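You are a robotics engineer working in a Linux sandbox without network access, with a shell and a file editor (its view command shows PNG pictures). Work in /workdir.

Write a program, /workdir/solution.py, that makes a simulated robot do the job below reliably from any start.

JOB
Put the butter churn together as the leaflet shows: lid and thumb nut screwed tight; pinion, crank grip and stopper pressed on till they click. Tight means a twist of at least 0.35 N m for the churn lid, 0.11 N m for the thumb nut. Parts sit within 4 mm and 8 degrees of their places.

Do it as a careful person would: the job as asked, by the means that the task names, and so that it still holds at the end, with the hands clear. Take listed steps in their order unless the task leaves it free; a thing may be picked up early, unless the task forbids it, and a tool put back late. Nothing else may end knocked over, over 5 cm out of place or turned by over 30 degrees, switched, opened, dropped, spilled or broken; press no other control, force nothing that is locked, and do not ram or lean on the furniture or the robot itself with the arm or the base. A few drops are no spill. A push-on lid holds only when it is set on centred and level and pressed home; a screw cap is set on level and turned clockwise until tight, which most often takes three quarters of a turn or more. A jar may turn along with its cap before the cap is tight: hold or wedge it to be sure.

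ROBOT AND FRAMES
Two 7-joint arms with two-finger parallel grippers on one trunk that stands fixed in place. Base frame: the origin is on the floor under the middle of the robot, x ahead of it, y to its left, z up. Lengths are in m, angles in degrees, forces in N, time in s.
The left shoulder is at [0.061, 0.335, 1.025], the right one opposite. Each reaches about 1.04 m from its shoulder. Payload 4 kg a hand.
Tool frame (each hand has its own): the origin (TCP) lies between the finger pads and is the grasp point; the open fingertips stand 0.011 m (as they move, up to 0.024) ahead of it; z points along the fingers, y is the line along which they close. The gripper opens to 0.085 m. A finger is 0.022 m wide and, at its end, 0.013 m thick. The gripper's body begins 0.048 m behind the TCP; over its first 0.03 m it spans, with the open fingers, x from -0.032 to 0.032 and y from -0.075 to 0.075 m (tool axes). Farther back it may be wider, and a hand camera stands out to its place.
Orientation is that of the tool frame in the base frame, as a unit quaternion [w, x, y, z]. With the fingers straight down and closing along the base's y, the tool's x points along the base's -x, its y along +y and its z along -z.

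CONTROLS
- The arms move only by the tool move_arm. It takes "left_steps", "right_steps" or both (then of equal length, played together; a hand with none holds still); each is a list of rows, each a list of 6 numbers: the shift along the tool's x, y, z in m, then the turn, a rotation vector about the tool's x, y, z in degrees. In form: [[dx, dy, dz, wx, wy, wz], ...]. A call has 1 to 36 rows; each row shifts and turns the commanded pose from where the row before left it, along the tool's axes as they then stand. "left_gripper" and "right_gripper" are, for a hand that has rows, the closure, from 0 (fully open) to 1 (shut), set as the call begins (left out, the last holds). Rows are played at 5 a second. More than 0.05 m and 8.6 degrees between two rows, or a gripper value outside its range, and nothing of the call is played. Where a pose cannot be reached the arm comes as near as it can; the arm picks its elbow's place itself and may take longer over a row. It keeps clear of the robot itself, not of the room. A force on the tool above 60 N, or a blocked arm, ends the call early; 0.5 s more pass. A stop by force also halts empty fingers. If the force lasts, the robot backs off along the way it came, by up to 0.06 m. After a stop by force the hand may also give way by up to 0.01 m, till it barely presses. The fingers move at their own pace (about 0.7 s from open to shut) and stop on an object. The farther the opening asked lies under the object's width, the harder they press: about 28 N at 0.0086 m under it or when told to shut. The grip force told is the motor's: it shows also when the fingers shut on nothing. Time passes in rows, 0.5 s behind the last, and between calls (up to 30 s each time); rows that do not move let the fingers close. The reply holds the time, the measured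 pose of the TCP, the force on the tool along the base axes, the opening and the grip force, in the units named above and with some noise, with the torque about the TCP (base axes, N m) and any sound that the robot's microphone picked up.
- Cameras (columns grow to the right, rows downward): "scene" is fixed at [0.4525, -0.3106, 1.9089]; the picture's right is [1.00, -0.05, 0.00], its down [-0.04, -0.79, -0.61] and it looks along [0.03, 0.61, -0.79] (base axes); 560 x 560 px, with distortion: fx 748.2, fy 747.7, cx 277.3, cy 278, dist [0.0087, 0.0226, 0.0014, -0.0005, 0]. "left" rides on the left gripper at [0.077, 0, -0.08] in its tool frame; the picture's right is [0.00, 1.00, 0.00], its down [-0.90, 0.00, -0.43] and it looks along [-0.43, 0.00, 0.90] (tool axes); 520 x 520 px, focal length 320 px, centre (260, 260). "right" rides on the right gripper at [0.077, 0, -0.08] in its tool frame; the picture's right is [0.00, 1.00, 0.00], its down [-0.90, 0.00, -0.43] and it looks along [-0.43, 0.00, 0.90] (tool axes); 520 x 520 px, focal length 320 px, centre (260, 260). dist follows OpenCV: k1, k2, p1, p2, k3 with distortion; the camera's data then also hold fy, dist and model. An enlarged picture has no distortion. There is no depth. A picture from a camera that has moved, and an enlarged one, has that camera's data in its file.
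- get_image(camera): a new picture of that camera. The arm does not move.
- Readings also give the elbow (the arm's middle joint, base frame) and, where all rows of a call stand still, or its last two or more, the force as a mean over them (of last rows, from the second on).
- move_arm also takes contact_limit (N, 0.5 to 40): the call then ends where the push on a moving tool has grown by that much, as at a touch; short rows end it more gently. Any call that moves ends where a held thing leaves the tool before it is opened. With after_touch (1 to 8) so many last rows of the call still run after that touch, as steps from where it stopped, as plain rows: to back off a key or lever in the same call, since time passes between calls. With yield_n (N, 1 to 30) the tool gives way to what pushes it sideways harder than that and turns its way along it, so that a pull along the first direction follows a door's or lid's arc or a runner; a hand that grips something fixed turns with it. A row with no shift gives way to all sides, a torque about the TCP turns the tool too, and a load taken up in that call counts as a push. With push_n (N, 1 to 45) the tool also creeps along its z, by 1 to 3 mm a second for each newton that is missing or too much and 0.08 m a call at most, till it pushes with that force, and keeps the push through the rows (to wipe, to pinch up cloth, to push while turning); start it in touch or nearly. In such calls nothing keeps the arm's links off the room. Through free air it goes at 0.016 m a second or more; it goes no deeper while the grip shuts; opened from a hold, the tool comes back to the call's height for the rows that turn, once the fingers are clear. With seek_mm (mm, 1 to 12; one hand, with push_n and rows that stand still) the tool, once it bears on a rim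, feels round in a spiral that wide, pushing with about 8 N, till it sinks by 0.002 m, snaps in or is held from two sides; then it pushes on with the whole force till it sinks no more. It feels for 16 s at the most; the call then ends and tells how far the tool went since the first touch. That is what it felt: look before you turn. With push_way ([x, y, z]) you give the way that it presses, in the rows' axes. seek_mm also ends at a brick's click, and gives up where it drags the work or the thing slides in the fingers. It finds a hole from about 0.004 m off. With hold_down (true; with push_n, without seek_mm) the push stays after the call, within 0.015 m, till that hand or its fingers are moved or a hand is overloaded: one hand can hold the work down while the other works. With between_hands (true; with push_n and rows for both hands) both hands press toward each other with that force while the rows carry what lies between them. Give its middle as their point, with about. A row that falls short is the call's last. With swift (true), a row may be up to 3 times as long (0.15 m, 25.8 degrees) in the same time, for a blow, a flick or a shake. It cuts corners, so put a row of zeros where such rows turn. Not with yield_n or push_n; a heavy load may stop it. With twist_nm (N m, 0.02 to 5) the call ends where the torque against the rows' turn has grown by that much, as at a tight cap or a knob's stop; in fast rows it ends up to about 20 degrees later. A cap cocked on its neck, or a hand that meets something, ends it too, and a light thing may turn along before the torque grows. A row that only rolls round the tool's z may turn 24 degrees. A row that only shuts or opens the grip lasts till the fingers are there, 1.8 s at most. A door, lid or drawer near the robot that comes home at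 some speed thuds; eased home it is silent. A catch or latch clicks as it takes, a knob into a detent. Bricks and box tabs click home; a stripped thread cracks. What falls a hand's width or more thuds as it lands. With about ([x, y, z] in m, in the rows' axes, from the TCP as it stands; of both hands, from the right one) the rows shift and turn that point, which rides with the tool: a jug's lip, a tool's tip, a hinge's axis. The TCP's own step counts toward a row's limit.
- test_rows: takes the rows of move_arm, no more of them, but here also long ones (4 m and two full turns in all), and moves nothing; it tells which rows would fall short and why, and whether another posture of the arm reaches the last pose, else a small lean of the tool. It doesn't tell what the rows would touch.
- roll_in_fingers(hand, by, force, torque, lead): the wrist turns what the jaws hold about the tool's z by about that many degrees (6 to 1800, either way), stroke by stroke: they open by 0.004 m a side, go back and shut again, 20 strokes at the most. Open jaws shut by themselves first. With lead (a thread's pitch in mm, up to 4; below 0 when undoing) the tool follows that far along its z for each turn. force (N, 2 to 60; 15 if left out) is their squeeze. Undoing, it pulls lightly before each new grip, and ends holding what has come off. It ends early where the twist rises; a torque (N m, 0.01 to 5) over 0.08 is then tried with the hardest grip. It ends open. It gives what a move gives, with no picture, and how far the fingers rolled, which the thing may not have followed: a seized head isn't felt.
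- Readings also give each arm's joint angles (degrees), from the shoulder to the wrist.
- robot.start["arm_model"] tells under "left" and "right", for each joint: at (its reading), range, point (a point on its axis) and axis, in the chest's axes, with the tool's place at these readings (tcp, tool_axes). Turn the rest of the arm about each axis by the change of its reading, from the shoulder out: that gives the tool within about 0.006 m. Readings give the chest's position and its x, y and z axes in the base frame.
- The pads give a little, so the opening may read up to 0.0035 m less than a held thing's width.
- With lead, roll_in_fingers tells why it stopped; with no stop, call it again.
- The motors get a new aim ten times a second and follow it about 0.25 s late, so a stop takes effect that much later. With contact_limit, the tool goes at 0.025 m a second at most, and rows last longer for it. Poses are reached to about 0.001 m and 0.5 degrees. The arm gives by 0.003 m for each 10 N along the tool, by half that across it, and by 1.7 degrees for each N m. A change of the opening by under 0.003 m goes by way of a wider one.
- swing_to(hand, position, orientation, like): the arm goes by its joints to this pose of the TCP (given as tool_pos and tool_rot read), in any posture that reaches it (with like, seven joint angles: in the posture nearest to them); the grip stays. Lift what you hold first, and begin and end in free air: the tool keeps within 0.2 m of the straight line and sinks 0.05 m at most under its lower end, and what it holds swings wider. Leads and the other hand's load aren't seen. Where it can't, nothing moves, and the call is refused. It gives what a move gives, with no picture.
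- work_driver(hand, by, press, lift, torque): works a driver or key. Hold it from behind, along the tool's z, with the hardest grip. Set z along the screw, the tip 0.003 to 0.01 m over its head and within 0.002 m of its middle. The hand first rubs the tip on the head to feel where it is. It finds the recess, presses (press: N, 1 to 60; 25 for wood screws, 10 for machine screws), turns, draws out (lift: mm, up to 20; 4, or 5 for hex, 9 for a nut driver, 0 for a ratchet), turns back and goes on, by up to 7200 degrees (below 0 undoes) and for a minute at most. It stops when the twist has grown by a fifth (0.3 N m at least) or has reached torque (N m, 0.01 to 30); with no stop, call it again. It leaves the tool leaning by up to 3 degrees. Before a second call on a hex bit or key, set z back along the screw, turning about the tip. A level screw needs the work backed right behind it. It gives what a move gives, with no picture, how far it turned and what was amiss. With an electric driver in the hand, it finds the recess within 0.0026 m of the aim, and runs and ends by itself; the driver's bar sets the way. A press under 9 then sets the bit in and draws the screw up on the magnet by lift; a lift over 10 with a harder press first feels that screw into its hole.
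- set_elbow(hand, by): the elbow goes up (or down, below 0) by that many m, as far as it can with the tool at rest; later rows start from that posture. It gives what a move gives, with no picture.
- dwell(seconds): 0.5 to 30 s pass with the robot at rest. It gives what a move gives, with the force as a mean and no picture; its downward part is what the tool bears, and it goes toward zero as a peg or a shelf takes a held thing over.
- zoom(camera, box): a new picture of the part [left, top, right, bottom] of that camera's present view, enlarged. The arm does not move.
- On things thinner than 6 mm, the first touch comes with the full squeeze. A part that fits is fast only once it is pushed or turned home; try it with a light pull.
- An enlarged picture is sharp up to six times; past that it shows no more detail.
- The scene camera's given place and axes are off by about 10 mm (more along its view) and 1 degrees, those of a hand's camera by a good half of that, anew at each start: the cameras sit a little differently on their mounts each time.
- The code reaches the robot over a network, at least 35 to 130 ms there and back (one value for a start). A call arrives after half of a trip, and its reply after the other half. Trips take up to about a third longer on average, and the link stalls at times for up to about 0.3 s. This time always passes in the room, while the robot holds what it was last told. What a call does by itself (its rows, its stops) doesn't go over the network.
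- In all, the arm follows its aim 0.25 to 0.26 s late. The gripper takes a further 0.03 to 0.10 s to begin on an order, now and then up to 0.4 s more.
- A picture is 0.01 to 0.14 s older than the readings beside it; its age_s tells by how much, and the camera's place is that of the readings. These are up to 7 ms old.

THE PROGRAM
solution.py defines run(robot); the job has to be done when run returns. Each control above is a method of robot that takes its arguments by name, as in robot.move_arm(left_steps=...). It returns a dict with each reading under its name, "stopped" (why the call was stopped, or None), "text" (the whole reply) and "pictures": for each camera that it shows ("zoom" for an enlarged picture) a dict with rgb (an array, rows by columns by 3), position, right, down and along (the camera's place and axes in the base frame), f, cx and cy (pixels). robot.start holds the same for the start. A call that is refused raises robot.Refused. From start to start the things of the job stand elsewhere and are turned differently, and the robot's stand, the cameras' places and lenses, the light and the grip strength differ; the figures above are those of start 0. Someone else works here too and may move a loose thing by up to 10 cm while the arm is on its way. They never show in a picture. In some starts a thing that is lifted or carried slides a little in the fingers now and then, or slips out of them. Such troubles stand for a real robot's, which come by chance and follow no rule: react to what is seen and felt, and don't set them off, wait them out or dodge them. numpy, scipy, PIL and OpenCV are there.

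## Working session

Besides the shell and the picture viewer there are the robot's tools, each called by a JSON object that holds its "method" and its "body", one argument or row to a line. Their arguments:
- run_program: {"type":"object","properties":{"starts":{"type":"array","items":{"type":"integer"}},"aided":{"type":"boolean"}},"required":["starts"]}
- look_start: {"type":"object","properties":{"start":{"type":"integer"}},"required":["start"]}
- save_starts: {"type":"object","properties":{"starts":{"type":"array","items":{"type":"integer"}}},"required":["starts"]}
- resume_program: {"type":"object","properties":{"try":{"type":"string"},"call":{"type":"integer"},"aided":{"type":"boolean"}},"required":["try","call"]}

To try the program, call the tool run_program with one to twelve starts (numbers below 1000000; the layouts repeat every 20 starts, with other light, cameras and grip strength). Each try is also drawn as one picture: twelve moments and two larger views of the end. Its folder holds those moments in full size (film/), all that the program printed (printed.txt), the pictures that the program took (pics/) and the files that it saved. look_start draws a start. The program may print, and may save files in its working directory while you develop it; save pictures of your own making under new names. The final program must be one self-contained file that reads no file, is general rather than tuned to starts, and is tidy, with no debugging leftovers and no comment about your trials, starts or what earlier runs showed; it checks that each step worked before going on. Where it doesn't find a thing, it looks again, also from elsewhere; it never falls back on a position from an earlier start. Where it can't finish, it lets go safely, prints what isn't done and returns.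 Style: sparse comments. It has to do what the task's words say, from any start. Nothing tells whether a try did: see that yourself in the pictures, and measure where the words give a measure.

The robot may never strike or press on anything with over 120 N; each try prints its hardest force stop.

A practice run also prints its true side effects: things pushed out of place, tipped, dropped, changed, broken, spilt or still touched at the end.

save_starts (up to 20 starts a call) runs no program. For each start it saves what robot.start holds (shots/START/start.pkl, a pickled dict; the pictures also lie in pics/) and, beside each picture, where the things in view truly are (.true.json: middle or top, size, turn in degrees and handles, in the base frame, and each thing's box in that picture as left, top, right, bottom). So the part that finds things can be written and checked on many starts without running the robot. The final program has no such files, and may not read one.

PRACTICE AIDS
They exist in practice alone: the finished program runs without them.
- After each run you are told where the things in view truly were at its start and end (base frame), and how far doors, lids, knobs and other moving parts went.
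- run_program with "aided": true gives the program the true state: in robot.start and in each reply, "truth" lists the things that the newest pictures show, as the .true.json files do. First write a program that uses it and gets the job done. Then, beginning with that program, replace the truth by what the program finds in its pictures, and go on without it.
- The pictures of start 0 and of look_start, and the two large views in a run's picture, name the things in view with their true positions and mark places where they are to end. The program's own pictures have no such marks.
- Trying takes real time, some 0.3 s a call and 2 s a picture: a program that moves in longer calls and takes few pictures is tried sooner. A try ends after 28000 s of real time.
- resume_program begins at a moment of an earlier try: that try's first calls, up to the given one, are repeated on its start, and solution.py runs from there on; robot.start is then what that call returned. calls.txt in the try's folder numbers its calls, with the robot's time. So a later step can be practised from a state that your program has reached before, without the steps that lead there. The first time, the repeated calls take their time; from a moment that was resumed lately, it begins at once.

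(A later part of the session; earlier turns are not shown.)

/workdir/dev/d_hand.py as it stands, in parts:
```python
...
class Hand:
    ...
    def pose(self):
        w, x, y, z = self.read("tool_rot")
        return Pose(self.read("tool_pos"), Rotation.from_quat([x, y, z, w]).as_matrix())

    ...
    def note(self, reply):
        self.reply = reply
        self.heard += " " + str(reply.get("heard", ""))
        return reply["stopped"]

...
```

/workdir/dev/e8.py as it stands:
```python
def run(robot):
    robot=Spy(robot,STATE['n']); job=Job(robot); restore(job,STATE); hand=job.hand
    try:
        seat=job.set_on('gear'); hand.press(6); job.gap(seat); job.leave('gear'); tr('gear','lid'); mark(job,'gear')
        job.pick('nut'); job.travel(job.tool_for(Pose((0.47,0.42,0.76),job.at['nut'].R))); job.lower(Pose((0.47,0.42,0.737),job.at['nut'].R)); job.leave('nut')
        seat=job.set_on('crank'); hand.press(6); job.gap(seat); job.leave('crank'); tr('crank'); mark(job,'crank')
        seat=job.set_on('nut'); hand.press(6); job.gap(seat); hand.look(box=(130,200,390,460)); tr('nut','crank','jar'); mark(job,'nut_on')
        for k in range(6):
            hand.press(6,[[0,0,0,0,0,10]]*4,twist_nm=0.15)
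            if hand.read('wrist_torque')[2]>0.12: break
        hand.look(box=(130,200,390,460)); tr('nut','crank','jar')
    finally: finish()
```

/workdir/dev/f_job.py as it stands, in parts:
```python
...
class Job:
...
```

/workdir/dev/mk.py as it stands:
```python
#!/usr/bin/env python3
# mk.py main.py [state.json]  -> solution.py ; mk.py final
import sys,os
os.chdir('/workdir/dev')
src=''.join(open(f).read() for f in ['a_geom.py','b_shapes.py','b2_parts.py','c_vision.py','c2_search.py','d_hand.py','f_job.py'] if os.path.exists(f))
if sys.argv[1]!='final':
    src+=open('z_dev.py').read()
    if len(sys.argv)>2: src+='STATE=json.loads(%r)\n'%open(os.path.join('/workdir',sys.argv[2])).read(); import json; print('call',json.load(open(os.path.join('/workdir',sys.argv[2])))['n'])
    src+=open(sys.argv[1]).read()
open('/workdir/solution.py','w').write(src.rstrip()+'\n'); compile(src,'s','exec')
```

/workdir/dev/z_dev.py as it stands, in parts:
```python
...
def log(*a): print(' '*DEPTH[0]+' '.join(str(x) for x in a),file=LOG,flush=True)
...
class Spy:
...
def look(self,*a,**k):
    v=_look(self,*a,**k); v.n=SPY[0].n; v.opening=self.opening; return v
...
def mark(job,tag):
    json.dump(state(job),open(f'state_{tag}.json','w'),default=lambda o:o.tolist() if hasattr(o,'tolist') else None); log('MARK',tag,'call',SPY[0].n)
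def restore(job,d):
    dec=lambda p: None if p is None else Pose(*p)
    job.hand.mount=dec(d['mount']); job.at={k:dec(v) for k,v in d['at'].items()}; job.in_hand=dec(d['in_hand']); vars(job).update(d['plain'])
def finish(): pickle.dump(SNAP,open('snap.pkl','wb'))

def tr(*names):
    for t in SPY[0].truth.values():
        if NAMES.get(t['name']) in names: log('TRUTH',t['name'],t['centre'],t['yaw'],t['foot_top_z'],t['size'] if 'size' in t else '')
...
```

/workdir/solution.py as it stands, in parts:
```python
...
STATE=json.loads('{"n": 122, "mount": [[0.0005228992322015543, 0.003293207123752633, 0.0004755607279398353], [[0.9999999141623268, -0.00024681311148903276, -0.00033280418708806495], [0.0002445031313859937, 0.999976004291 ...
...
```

```bash
cd /workdir && cat runs/016_start2/log.txt | grep -v '^ *>' | cut -c1-200
```

```text
   #123 t187.1 move_arm {steps: 15, gripper: 0.482} (305.3,639.5,834.7 yaw 10.1 tilt 0.2) F [-0.2, -0.3, 0.2] Tz 0.0 w 0.0441 q7 -85.6
  < fit_on_table Fit(305.0,640.6,740.0 yaw 48.8 tilt 0.0) s=0.85 
  #125 t188.9 move_arm {steps: 3} (305.6,639.9,793.9 yaw 10.1 tilt 0.2) F [-0.5, 0.6, -0.4] Tz -0.01 w 0.0441 q7 -81.6
  #126 t190.6 move_arm {steps: 4, contact_limit: 8} (305.6,639.9,774.1 yaw 10.1 tilt 0.2) F [1.0, 0.4, 0.0] Tz 0.0 w 0.0441 q7 -79.6
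  #127 t191.7 move_arm {steps: 1, gripper: 1.0} (305.6,639.9,774.2 yaw 10.1 tilt 0.2) F [-0.1, -0.1, -0.8] Tz 0.01 w 0.0213 q7 -79.5
  #128 t193.1 move_arm {steps: 4} (305.9,639.4,803.2 yaw 10.1 tilt 0.2) F [0.7, 0.0, -0.2] Tz 0.02 w 0.0213 q7 -82.4
  < check_grip Fit(305.2,641.3,768.5 yaw 48.3 tilt 0.1) s=0.87 in_hand (-0.5,0.4,-35.3 yaw 38.2 tilt 0.4)
  #130 t197.2 move_arm {steps: 16} (582.5,420.7,1005.1 yaw -44.4 tilt 0.3) F [0.0, 0.4, 0.6] Tz 0.01 w 0.0213 q7 -96.3
 < sight Fit(546.7,476.4,853.1 yaw -58.5 tilt 0.0) s=0.59 
 < check_grip Fit(582.6,422.4,970.3 yaw -6.2 tilt 0.2) s=0.87 in_hand (-0.3,0.4,-35.5 yaw 38.1 tilt 0.3)
 #133 t200.3 move_arm {steps: 6} (565.8,445.2,979.7 yaw -44.4 tilt 0.3) F [-0.3, -0.4, -0.3] Tz 0.03 w 0.0213 q7 -91.2
  #134 t203.4 move_arm {steps: 13, contact_limit: 6} (566.6,443.7,928.8 yaw -44.4 tilt 0.5) F [0.9, -1.9, 1.4] Tz -0.01 w 0.0213 q7 -88.9
 < lower 0.0008 
< set_on (565.8,445.2,894.5 yaw -6.4 tilt 0.0) 
#135 t205.0 move_arm {steps: 5, push_n: 6.0} (566.5,443.8,927.6 yaw -44.4 tilt 0.5) F [-0.3, -3.4, 5.4] Tz 0.01 w 0.0213 q7 -88.9
< gap -0.0024 
  #136 t206.4 move_arm {steps: 1, gripper: 0.6} (566.5,443.8,927.5 yaw -44.3 tilt 0.3) F [1.0, 0.0, -0.4] Tz 0.0 w 0.0346 q7 -89.0
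 #137 t207.8 move_arm {steps: 4} (566.6,444.9,985.4 yaw -44.3 tilt 0.3) F [-0.2, -0.9, -0.7] Tz -0.04 w 0.0346 q7 -92.3
 < sight Fit(566.7,445.7,892.5 yaw -6.4 tilt 0.2) s=0.90 
TRUTH drive gear [0.566, 0.444, 0.906] -6.0 [0.894, 0.918] [0.05, 0.05, 0.025]
TRUTH churn lid [0.547, 0.474, 0.896] -58.0 [0.853, 0.938] [0.102, 0.102, 0.085]
MARK gear call 138
  #139 t212.9 move_arm {steps: 12, gripper: 0.415} (610.5,356.0,834.8 yaw -20.0 tilt 24.1) F [0.2, -0.5, 0.7] Tz -0.02 w 0.0504 q7 -142.6
 < fit_on_table Fit(601.2,358.7,740.1 yaw 57.1 tilt 0.0) s=0.81 
 #141 t214.4 move_arm {steps: 3} (609.5,355.6,794.5 yaw -20.0 tilt 24.1) F [0.3, 0.7, 0.5] Tz -0.02 w 0.0504 q7 -142.6
 #142 t216.1 move_arm {steps: 4, contact_limit: 8} (609.6,355.4,775.4 yaw -20.1 tilt 24.0) F [-0.4, 0.6, -0.1] Tz 0.0 w 0.0504 q7 -142.8
 #143 t217.3 move_arm {steps: 1, gripper: 1.0} (609.7,355.4,775.6 yaw -20.1 tilt 24.0) F [0.2, -0.6, -0.3] Tz -0.01 w 0.0271 q7 -142.8
 #144 t218.6 move_arm {steps: 4} (609.9,355.4,805.2 yaw -20.1 tilt 24.0) F [-0.3, 1.1, -0.3] Tz 0.0 w 0.0271 q7 -142.7
 < check_grip Fit(601.7,360.4,770.3 yaw 55.9 tilt 0.4) s=0.86 in_hand (6.4,0.3,-36.0 yaw 77.0 tilt 24.0)
 #146 t222.5 move_arm {steps: 15} (480.4,418.7,858.3 yaw -15.3 tilt 22.6) F [0.0, -0.5, 4.7] Tz -0.01 w 0.0271 q7 -133.6 stopped in row 14 (left hand): the force on the tool passed its limit at 91 N (
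< travel stopped in row 14 (left hand): the force on the tool passed its limit at 91 N (the readings are from after the stop); the commanded pose is now the measured one 
 #147 t223.5 move_arm {steps: 20, contact_limit: 5} (480.6,418.4,858.6 yaw -15.3 tilt 22.3) F [-0.8, 0.1, 2.9] Tz -0.01 w 0.0271 q7 -133.4 stopped in row 2 (left hand): the force on the tool changed b
< lower 0.0860 
  #148 t224.5 move_arm {steps: 1, gripper: 0.533} (480.7,418.5,858.4 yaw -15.3 tilt 22.6) F [0.0, 0.1, 0.1] Tz 0.0 w 0.0397 q7 -133.3
 #149 t225.8 move_arm {steps: 4} (480.6,418.9,918.7 yaw -15.7 tilt 22.5) F [0.4, -0.3, 0.8] Tz -0.01 w 0.0397 q7 -133.4
 < sight Fit(478.3,428.5,822.8 yaw 69.6 tilt 5.6) s=0.16 
   #151 t229.0 move_arm {steps: 11, gripper: 0.576} (521.3,316.9,825.3 yaw -17.8 tilt 0.5) F [0.4, 0.3, -0.5] Tz -0.03 w 0.0359 q7 -128.3
  < fit_on_table Fit(498.6,325.1,740.0 yaw -17.6 tilt 0.0) s=0.69 
  #153 t230.4 move_arm {steps: 3} (521.5,317.6,785.6 yaw -17.8 tilt 0.5) F [-0.4, 0.6, 0.0] Tz -0.02 w 0.0359 q7 -125.3
  #154 t232.0 move_arm {steps: 4, contact_limit: 8} (521.8,317.2,766.7 yaw -17.8 tilt 0.5) F [-0.3, 0.1, -1.0] Tz 0.02 w 0.0359 q7 -124.0
  #155 t233.2 move_arm {steps: 1, gripper: 1.0} (521.8,317.2,766.8 yaw -17.8 tilt 0.5) F [0.8, 0.0, 0.5] Tz -0.02 w 0.0139 q7 -124.0
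  #156 t234.6 move_arm {steps: 4} (521.6,316.4,797.4 yaw -17.8 tilt 0.5) F [-0.6, 0.5, -0.1] Tz 0.01 w 0.0139 q7 -126.4
  < check_grip Fit(498.9,325.2,771.1 yaw -17.4 tilt 0.1) s=0.65 in_hand (-23.8,0.3,-27.1 yaw 0.4 tilt 0.4)
  #158 t238.2 move_arm {steps: 14} (593.1,399.7,995.7 yaw -58.7 tilt 0.4) F [-1.0, 0.7, -0.4] Tz -0.01 w 0.0139 q7 -95.0
 < sight Fit(546.7,476.6,853.0 yaw -58.5 tilt 0.0) s=0.65 
 < check_grip Fit(580.8,421.0,968.7 yaw -58.5 tilt 0.3) s=0.67 in_hand (-23.5,0.3,-27.5 yaw 0.2 tilt 0.3)
 #161 t241.2 move_arm {steps: 6} (577.6,425.1,970.3 yaw -58.7 tilt 0.4) F [0.3, -0.3, 0.2] Tz 0.01 w 0.0139 q7 -91.0
  #162 t242.6 move_arm {steps: 8, contact_limit: 6} (578.1,424.4,962.6 yaw -58.7 tilt 0.4) F [0.6, -2.4, 0.8] Tz -0.01 w 0.0139 q7 -90.8 stopped in row 4 (left hand): the force on the tool changed by 
 < lower 0.0175 
 < gap 0.0155 
 #163 t244.2 move_arm {steps: 5, push_n: 8.0} (578.0,424.1,956.7 yaw -58.7 tilt 0.5) F [0.9, -1.4, -1.4] Tz 0.02 w 0.0139 q7 -90.6
 < gap 0.0096 
  #164 t245.8 move_arm {steps: 5, contact_limit: 6} (578.1,423.7,947.2 yaw -58.7 tilt 0.3) F [0.8, -1.0, 1.3] Tz 0.0 w 0.0139 q7 -90.2
 < lower 0.0021 
< set_on (565.8,445.5,919.5 yaw -58.5 tilt 0.0) 
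#165 t247.3 move_arm {steps: 5, push_n: 6.0} (578.2,423.8,945.4 yaw -58.6 tilt 0.2) F [0.1, -2.9, 6.0] Tz -0.02 w 0.0139 q7 -90.4
< gap -0.0016 
  #166 t248.7 move_arm {steps: 1, gripper: 0.694} (578.1,423.8,945.5 yaw -58.7 tilt 0.3) F [0.5, -0.5, 0.4] Tz 0.0 w 0.0258 q7 -90.3
 #167 t250.1 move_arm {steps: 4} (577.9,424.4,1000.9 yaw -58.7 tilt 0.3) F [-0.1, -0.6, 0.4] Tz -0.01 w 0.0258 q7 -92.5
 < sight Fit(564.4,447.5,917.9 yaw -58.3 tilt 0.1) s=0.53 
TRUTH churn crank [0.582, 0.417, 0.932] -58.0 [0.912, 0.953] [0.082, 0.022, 0.032]
MARK crank call 168
   #169 t254.9 move_arm {steps: 14, gripper: 0.415} (476.8,428.5,916.5 yaw -130.3 tilt 0.4) F [-0.7, -0.5, -0.2] Tz 0.0 w 0.05 q7 -23.5
  < fit_on_table Fit(473.4,430.3,740.0 yaw 75.8 tilt 5.6) s=0.13 
  #171 t256.9 move_arm {steps: 5} (473.8,430.3,796.6 yaw -130.2 tilt 0.9) F [0.3, 0.3, 6.5] Tz 0.0 w 0.05 q7 -16.1
  #172 t257.9 move_arm {steps: 5, contact_limit: 8} (472.6,430.5,796.2 yaw -130.2 tilt 1.3) F [-0.4, -1.4, 3.4] Tz -0.02 w 0.05 q7 -16.1 stopped in row 2 (left hand): the force on the tool changed by 
  #173 t259.1 move_arm {steps: 1, gripper: 1.0} (472.5,430.3,797.2 yaw -130.1 tilt 0.6) F [0.7, -1.2, 3.7] Tz -0.04 w 0.0 q7 -16.0
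  #174 t260.5 move_arm {steps: 4} (472.0,431.5,826.8 yaw -130.1 tilt 0.7) F [-0.4, -0.2, 0.4] Tz 0.03 w 0.0 q7 -17.2
  < check_grip Fit(471.5,431.9,769.9 yaw 75.8 tilt 4.4) s=0.00 in_hand (0.1,0.6,-57.2 yaw -154.1 tilt 5.0)
  #176 t265.4 move_arm {steps: 21} (589.4,435.9,1026.8 yaw -24.5 tilt 4.8) F [0.2, -0.2, 0.2] Tz 0.01 w 0.0 q7 -121.6
 < sight Fit(546.9,476.9,853.0 yaw -58.5 tilt 0.0) s=0.66 
 < check_grip Fit(594.0,435.8,970.7 yaw -178.7 tilt 0.4) s=0.01 in_hand (0.1,0.7,-57.1 yaw -154.1 tilt 5.0)
 #179 t268.4 move_arm {steps: 6} (561.0,448.3,998.4 yaw -24.5 tilt 4.7) F [0.5, -0.2, -0.6] Tz -0.03 w 0.0 q7 -117.7
  #180 t270.0 move_arm {steps: 5, contact_limit: 6} (561.3,447.3,985.8 yaw -24.5 tilt 4.8) F [-0.9, -0.1, -0.4] Tz 0.01 w 0.0 q7 -117.1
 < lower -0.0007 
< set_on (566.0,445.7,931.5 yaw -178.5 tilt 0.0) 
#181 t271.6 move_arm {steps: 5, push_n: 6.0} (561.3,447.6,973.3 yaw -24.5 tilt 4.7) F [-0.9, -0.6, -0.3] Tz 0.03 w 0.0 q7 -116.4
< gap -0.0152 
TRUTH churn jar [0.535, 0.498, 0.802] -64.0 [0.74, 0.865] [0.165, 0.112, 0.125]
TRUTH churn crank [0.582, 0.418, 0.932] -58.0 [0.912, 0.953] [0.082, 0.022, 0.032]
TRUTH thumb nut [0.489, 0.437, 0.753] 139.0 [0.736, 0.77] [0.028, 0.028, 0.022]
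MARK nut_on call 182
#183 t273.2 move_arm {steps: 4, push_n: 6.0, twist_nm: 0.15} (561.8,448.0,961.7 yaw -64.7 tilt 5.1) F [-1.0, -1.3, 4.1] Tz 0.02 w 0.0 q7 -80.3
#184 t274.8 move_arm {steps: 4, push_n: 6.0, twist_nm: 0.15} (562.2,448.0,961.6 yaw -104.5 tilt 5.1) F [0.8, 1.1, 6.1] Tz 0.01 w 0.0 q7 -45.2
#185 t276.4 move_arm {steps: 4, push_n: 6.0, twist_nm: 0.15} (563.4,447.3,961.7 yaw -144.5 tilt 5.2) F [2.3, -0.5, 5.2] Tz 0.01 w 0.0 q7 -9.7
#186 t278.1 move_arm {steps: 4, push_n: 6.0, twist_nm: 0.15} (563.1,447.0,961.7 yaw 175.6 tilt 5.3) F [1.6, -2.1, 5.6] Tz 0.0 w 0.0 q7 25.6
#187 t279.6 move_arm {steps: 4, push_n: 6.0, twist_nm: 0.15} (562.9,447.0,961.7 yaw 135.5 tilt 5.2) F [0.1, -0.3, 5.5] Tz -0.03 w 0.0 q7 60.8
#188 t281.3 move_arm {steps: 4, push_n: 6.0, twist_nm: 0.15} (563.0,447.0,961.6 yaw 95.3 tilt 5.2) F [0.1, -1.7, 6.8] Tz -0.01 w 0.0 q7 96.3
TRUTH churn jar [0.535, 0.499, 0.802] -64.0 [0.74, 0.865] [0.165, 0.112, 0.125]
TRUTH churn crank [0.582, 0.418, 0.932] -58.0 [0.912, 0.953] [0.082, 0.022, 0.032]
TRUTH thumb nut [0.489, 0.437, 0.753] 139.0 [0.736, 0.77] [0.028, 0.028, 0.022]
```

```bash
cd /workdir
sed -i 's/(0.47,0.42,/(0.40,0.36,/g; s/^        seat=job.set_on(.gear.).*$//' dev/e8.py; dev/mk.py e8.py runs/016_start2/state_gear.json
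```

```text
call 138
```

{"method": "resume_program", "body": {
  "try": "runs/016_start2",
  "call": 138,
  "aided": true
}}

```text
start 2: the program ran to its end; ended at 279 s after 50 calls; force stops 0; side effects: churn nut is still touched; picture: runs/017_start2/film.png
truly, at the start (base frame, m): churn jar middle [0.533, 0.497, 0.802], turned -62.0 degrees; churn dasher middle [0.475, 0.668, 0.829], turned 35.0 degrees; shaft bush middle [0.375, 0.423, 0.75], turned 69.0 degrees; drive gear middle [0.305, 0.639, 0.752], turned 49.0 degrees; churn crank middle [0.527, 0.314, 0.756], turned -18.0 degrees; churn lid middle [0.735, 0.368, 0.782], turned -18.0 degrees; pinion gear middle [0.352, 0.524, 0.75], turned 44.0 degrees; thumb nut middle [0.601, 0.357, 0.751], turned 57.0 degrees; crank grip middle [0.585, 0.256, 0.762], turned 69.0 degrees; stopper middle [0.275, 0.698, 0.754], turned 52.0 degrees; dasher block middle [0.475, 0.668, 0.754], turned 35.0 degrees
truly, at the end (base frame, m): churn jar middle [0.536, 0.499, 0.803], turned -64.0 degrees; churn dasher middle [0.547, 0.475, 0.828], turned 8.0 degrees; shaft bush middle [0.548, 0.475, 0.883], turned 38.0 degrees; drive gear middle [0.566, 0.445, 0.906], turned -8.0 degrees; churn crank middle [0.582, 0.419, 0.933], turned -58.0 degrees; churn lid middle [0.547, 0.475, 0.896], turned -59.0 degrees; pinion gear middle [0.548, 0.475, 0.904], turned 0.0 degrees; thumb nut middle [0.566, 0.445, 0.948], turned 163.0 degrees; crank grip middle [0.585, 0.256, 0.762], turned 69.0 degrees; stopper middle [0.275, 0.698, 0.754], turned 52.0 degrees; dasher block middle [0.475, 0.669, 0.754], turned 35.0 degrees; churn leaflet middle [0.826, 0.624, 0.873], turned -35.0 degrees
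```

```bash
cd /workdir && cat runs/017_start2/log.txt | grep -v '^ *>' | cut -c1-200 | tail -36
```

```text
 #165 t247.7 move_arm {steps: 4} (579.2,424.5,1001.3 yaw -58.2 tilt 0.1) F [0.3, 0.5, 0.0] Tz 0.02 w 0.0259 q7 -92.6
 < sight Fit(564.5,447.9,918.3 yaw -57.7 tilt 0.4) s=0.53 
TRUTH churn crank [0.582, 0.418, 0.932] -58.0 [0.912, 0.953] [0.082, 0.022, 0.032]
MARK crank call 166
   #167 t252.3 move_arm {steps: 12, gripper: 0.415} (399.7,363.1,834.4 yaw -40.4 tilt 0.3) F [-0.3, -0.6, 0.4] Tz 0.01 w 0.0502 q7 -101.4
  < fit_on_table Fit(400.6,362.3,740.1 yaw 57.0 tilt 0.1) s=0.77 
  #169 t253.8 move_arm {steps: 3} (400.9,362.9,793.5 yaw -39.9 tilt 0.2) F [-1.0, 0.3, 0.3] Tz 0.0 w 0.0502 q7 -95.5
  #170 t255.5 move_arm {steps: 4, contact_limit: 8} (400.3,362.2,773.2 yaw -39.9 tilt 0.2) F [0.6, 0.1, 0.0] Tz -0.04 w 0.0502 q7 -92.3
  #171 t256.7 move_arm {steps: 1, gripper: 1.0} (400.3,362.2,773.4 yaw -39.9 tilt 0.2) F [-0.7, -0.5, -0.2] Tz 0.02 w 0.0273 q7 -92.3
  #172 t258.0 move_arm {steps: 4} (400.0,362.9,803.6 yaw -39.9 tilt 0.2) F [-0.3, -0.2, -0.7] Tz 0.01 w 0.0273 q7 -96.9
  < check_grip Fit(401.3,363.6,770.7 yaw 57.7 tilt 0.3) s=0.85 in_hand (1.0,0.4,-33.3 yaw 97.7 tilt 0.2)
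  #174 t261.4 move_arm {steps: 13} (582.7,420.2,1001.0 yaw -56.2 tilt 0.3) F [-0.3, 0.3, -0.6] Tz -0.02 w 0.0273 q7 -94.8
 < sight Fit(546.8,476.7,853.0 yaw -58.2 tilt 0.0) s=0.58 
 < check_grip Fit(583.4,421.1,968.2 yaw 41.7 tilt 0.4) s=0.87 in_hand (1.1,0.5,-33.5 yaw 97.8 tilt 0.3)
 #177 t264.6 move_arm {steps: 6} (564.9,445.9,976.9 yaw -56.1 tilt 0.3) F [0.3, -0.3, 0.5] Tz 0.01 w 0.0273 q7 -90.7
  #178 t265.9 move_arm {steps: 5, contact_limit: 6} (566.1,445.4,971.0 yaw -56.2 tilt 0.1) F [1.6, -2.0, -0.4] Tz 0.03 w 0.0273 q7 -90.4 stopped in row 4 (left hand): the force on the tool changed by 
 < lower 0.0080 
 < gap 0.0060 
 #179 t267.5 move_arm {steps: 5, push_n: 8.0} (566.1,445.4,970.9 yaw -56.2 tilt 0.1) F [-0.6, -3.4, 7.7] Tz -0.02 w 0.0273 q7 -90.3
 < gap 0.0059 
< set_on (566.0,445.6,931.5 yaw 41.7 tilt 0.0) 
#180 t269.0 move_arm {steps: 5, push_n: 6.0} (566.1,445.5,970.9 yaw -56.2 tilt 0.1) F [-0.2, -3.9, 6.7] Tz 0.01 w 0.0273 q7 -90.3
< gap 0.0059 
TRUTH churn jar [0.536, 0.499, 0.802] -64.0 [0.74, 0.865] [0.165, 0.112, 0.125]
TRUTH churn crank [0.583, 0.418, 0.932] -57.0 [0.912, 0.953] [0.082, 0.022, 0.032]
TRUTH thumb nut [0.567, 0.444, 0.949] 42.0 [0.938, 0.96] [0.028, 0.028, 0.022]
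MARK nut_on call 181
#182 t270.7 move_arm {steps: 4, push_n: 6.0, twist_nm: 0.15} (566.7,445.6,970.9 yaw -96.3 tilt 0.1) F [2.1, -1.5, 4.8] Tz -0.01 w 0.0273 q7 -55.1
#183 t272.3 move_arm {steps: 4, push_n: 6.0, twist_nm: 0.15} (567.1,445.3,970.7 yaw -136.0 tilt 0.1) F [3.0, -3.8, 6.7] Tz -0.03 w 0.0273 q7 -20.2
#184 t273.9 move_arm {steps: 4, push_n: 6.0, twist_nm: 0.15} (567.1,444.3,970.7 yaw -176.0 tilt 0.2) F [1.3, -3.4, 4.7] Tz -0.01 w 0.0273 q7 15.2
#185 t275.5 move_arm {steps: 4, push_n: 6.0, twist_nm: 0.15} (566.7,443.8,970.6 yaw 143.8 tilt 0.3) F [1.4, -4.4, 4.1] Tz 0.03 w 0.0273 q7 51.0
#186 t277.1 move_arm {steps: 4, push_n: 6.0, twist_nm: 0.15} (566.1,443.5,970.3 yaw 103.9 tilt 0.3) F [1.0, -4.6, 6.4] Tz 0.03 w 0.0273 q7 86.4
#187 t278.7 move_arm {steps: 4, push_n: 6.0, twist_nm: 0.15} (565.6,443.8,970.2 yaw 64.0 tilt 0.1) F [-1.3, -3.3, 6.0] Tz -0.03 w 0.0273 q7 122.0
TRUTH churn jar [0.536, 0.499, 0.803] -64.0 [0.74, 0.865] [0.165, 0.112, 0.125]
TRUTH churn crank [0.582, 0.419, 0.933] -58.0 [0.912, 0.953] [0.082, 0.022, 0.032]
TRUTH thumb nut [0.566, 0.445, 0.948] 163.0 [0.937, 0.959] [0.028, 0.028, 0.022]
```

```bash
cd /workdir && cat > dev/e9.py <<'E'
def run(robot):
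    robot=Spy(robot,STATE['n']); job=Job(robot); restore(job,STATE); hand=job.hand
    try:
        for k in range(4):
            hand.note(robot.roll_in_fingers(hand='left',by=900,force=20,torque=0.16,lead=1.25))
            log({k:v for k,v in robot.last.items() if not k.startswith(('left_','right_','chest','text','truth','pict'))})
            hand.look(box=(130,200,390,460)); tr('nut','crank','jar')
            if 'tight' in robot.last.get('text','') or hand.pose.p[2]<0.9655: break
        mark(job,'nut')
    finally: finish()
E
dev/mk.py e9.py runs/017_start2/state_nut_on.json
```

```text
call 181
```

{"method": "resume_program", "body": {
  "try": "runs/017_start2",
  "call": 181,
  "aided": true
}}

```text
start 2: the program ran to its end; ended at 270 s after 2 calls; force stops 0; side effects: churn lid is still touched; picture: runs/018_start2/film.png
truly, at the start (base frame, m): churn jar middle [0.533, 0.497, 0.802], turned -62.0 degrees; churn dasher middle [0.475, 0.668, 0.829], turned 35.0 degrees; shaft bush middle [0.375, 0.423, 0.75], turned 69.0 degrees; drive gear middle [0.305, 0.639, 0.752], turned 49.0 degrees; churn crank middle [0.527, 0.314, 0.756], turned -18.0 degrees; churn lid middle [0.735, 0.368, 0.782], turned -18.0 degrees; pinion gear middle [0.352, 0.524, 0.75], turned 44.0 degrees; thumb nut middle [0.601, 0.357, 0.751], turned 57.0 degrees; crank grip middle [0.585, 0.256, 0.762], turned 69.0 degrees; stopper middle [0.275, 0.698, 0.754], turned 52.0 degrees; dasher block middle [0.475, 0.668, 0.754], turned 35.0 degrees
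truly, at the end (base frame, m): churn jar middle [0.535, 0.498, 0.802], turned -63.0 degrees; churn dasher middle [0.548, 0.474, 0.828], turned 8.0 degrees; shaft bush middle [0.548, 0.475, 0.883], turned 39.0 degrees; drive gear middle [0.567, 0.445, 0.906], turned -6.0 degrees; churn crank middle [0.583, 0.418, 0.937], turned -59.0 degrees; churn lid middle [0.547, 0.475, 0.896], turned -58.0 degrees; pinion gear middle [0.548, 0.474, 0.904], turned 1.0 degrees; thumb nut middle [0.4, 0.361, 0.751], turned 57.0 degrees; crank grip middle [0.585, 0.256, 0.762], turned 69.0 degrees; stopper middle [0.275, 0.698, 0.754], turned 52.0 degrees; dasher block middle [0.475, 0.669, 0.754], turned 35.0 degrees; churn leaflet middle [0.826, 0.624, 0.873], turned -35.0 degrees
```

```bash
cd /workdir && cat runs/018_start2/log.txt | cut -c1-900
```

```text
#182 t270.1 roll_in_fingers {hand: left, by: 900, force: 20, torque: 0.16, lead: 1.25} (564.4,446.3,961.9 yaw -56.1 tilt 0.6) F [0.4, 0.7, 0.7] Tz 0.0 w 0.0001 q7 -90.0 fingers rolled: 0.0 strokes: 0 stopped: the jaws are shut, and hold nothing
{'stopped': 'the jaws are shut, and hold nothing', 't': 270.1, 'fingers rolled': 0.0, 'strokes': 0}
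TRUTH churn jar [0.535, 0.498, 0.802] -63.0 [0.74, 0.865] [0.165, 0.112, 0.125]
TRUTH churn crank [0.583, 0.418, 0.937] -59.0 [0.917, 0.958] [0.082, 0.022, 0.032]
TRUTH thumb nut [0.4, 0.361, 0.751] 57.0 [0.74, 0.762] [0.028, 0.028, 0.022]
MARK nut call 183
```

```bash
cd /workdir && grep -h "out of reach" runs/*/log.txt runs/*/printed.txt | cut -c1-700 | tail -8; grep -rh "left the tool" runs/*/printed.txt | head -3 | cut -c1-600; grep -n -B6 -A6 "left the tool" runs/005_start0/printed.txt | cut -c1-250 | head -40
```

```text
#69 t98.6 move_arm {steps: 4, push_n: 20, twist_nm: 0.5} (550.7,471.1,894.5 yaw -34.0 tilt 0.3) F [-0.2, -3.1, 0.5] Tz -0.01 w 0.0297 q7 176.6 left hand out of reach, approached as far as the arm can: row 3 (row 3: joint 6, 7 at its end (1 is at the shoulder); short by 0.0 m and 2.0 degrees) stopped in row 4 (left hand): the force on the tool passed its limit at 60 N (the readings are from after the stop); the commanded pose is now the measured one
#162 t243.7 move_arm {steps: 36} (596.5,370.9,1013.3 yaw 164.6 tilt 23.6) F [-0.2, 0.4, 0.8] Tz -0.02 w 0.0272 q7 23.2 left hand out of reach, approached as far as the arm can: row 13 (row 13: joint 6 at its end (1 is at the shoulder); short by 0.002 m and 5.0 degrees)
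  #165 t244.8 move_arm {steps: 29} (598.0,366.3,1016.1 yaw 162.9 tilt 23.3) F [-0.2, 0.4, 0.3] Tz 0.01 w 0.0269 q7 25.3 left hand out of reach, approached as far as the arm can: row 10 (row 10: joint 6 at its end (1 is at the shoulder); short by 0.003 m and 4.0 degrees)
 #168 t247.2 move_arm {steps: 19} (596.7,371.7,1016.4 yaw 170.9 tilt 22.5) F [-0.6, 0.3, -0.7] Tz -0.02 w 0.0269 q7 15.8 left hand out of reach, approached as far as the arm can: row 2 (row 2: joint 6 at its end (1 is at the shoulder); short by 0.006 m and 8.0 degrees)
stopped stopped in row 11 (left hand): the held thing left the tool; the commanded pose is now the measured one
stopped stopped in row 1 (left hand): the held thing left the tool; the commanded pose is now the measured one
8-stopped stopped in row 5 (left hand): the force on the tool changed by as much as was asked; the commanded pose now lies on the row's line, as far along as the tool got
9-drive gear t 42.2 [0.2741 0.6868 0.7764] rot [ -0.09  -0.07 -69.89] F [0.1, 1.4, 0.5] T [0.0, -0.02, 0.0] open 0.0402 0.1 q [-49.3, 38.2, 14.2, 112.3, -16.9, 31.6, -35.0] None []
10-  grip t 43.2 [0.2742 0.6868 0.7764] rot [  0.07  -0.09 -69.89] F [-0.1, -0.1, -0.3] T [-0.03, 0.03, 0.01] open 0.022 27.6 q [-49.3, 38.1, 14.2, 112.3, -16.9, 31.6, -35.0] None []
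11-  lifted t 46.4 [0.2765 0.69   0.8185] rot [  0.07  -0.09 -69.89] F [-0.5, -0.9, -0.3] T [0.0, 0.05, -0.03] open 0.022 28.0 q [-47.5, 33.5, 16.7, 110.0, -14.8, 38.6, -36.9] None []
12-  shown t 53.9 [0.4721 0.2793 1.0207] rot [  0.     0.   -90.08] F [-0.5, 0.4, -0.4] T [-0.01, 0.0, -0.01] open 0.022 27.3 q [1.7, 16.4, -6.7, 92.1, 2.0, 71.6, -98.7] None []
13-  tilted t 56.1 [0.4714 0.298  1.0205] rot [  0.33 -50.3  -90.51] F [0.0, -0.2, 0.6] T [0.03, -0.03, 0.0] open 0.022 27.4 q [-33.0, 29.0, -9.2, 95.5, -40.6, 83.2, -50.4] None []
14:stopped stopped in row 11 (left hand): the held thing left the tool; the commanded pose is now the measured one
15:stopped stopped in row 1 (left hand): the held thing left the tool; the commanded pose is now the measured one
16-pinion gear t 86.0 [0.4056 0.5602 0.7726] rot [ -0.07   0.09 -69.89] F [-0.9, 0.1, 0.3] T [0.03, -0.02, -0.01] open 0.0361 0.0 q [-27.7, 38.2, 8.6, 112.5, -10.3, 30.1, -66.7] None [('heard', 'thud')]
17-  grip t 87.2 [0.4057 0.5602 0.7729] rot [  0.03   0.16 -69.89] F [0.7, -0.1, -0.7] T [-0.02, -0.01, -0.01] open 0.0187 27.4 q [-27.7, 38.1, 8.6, 112.5, -10.3, 30.1, -66.7] None [('heard', 'thud')]
18-  lifted t 90.5 [0.4042 0.5602 0.813 ] rot [  0.03   0.16 -69.89] F [-0.6, -0.2, -0.2] T [0.03, 0.01, -0.01] open 0.0187 28.0 q [-26.6, 33.2, 10.3, 111.3, -9.2, 36.3, -67.5] None [('heard', 'thud')]
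19-  shown t 95.7 [0.4694 0.2814 1.0259] rot [ -0.08  -0.24 -89.84] F [0.2, 0.2, -0.6] T [0.02, 0.02, 0.03] open 0.0187 27.4 q [4.4, 15.6, -2.6, 91.9, 0.6, 72.5, -97.2] None [('heard', 'thud')]
20-  tilted t 97.8 [0.4703 0.2988 1.0148] rot [ -0.4 -50.2 -89.9] F [-0.2, 0.4, -0.8] T [0.0, -0.03, -0.02] open 0.0187 27.8 q [-30.1, 29.1, -4.8, 96.0, -41.8, 83.9, -48.7] None [('heard', 'thud')]
21-stopped stopped in row 5 (left hand): the force on the tool changed by as much as was asked; the commanded pose now lies on the row's line, as far along as the tool got
```

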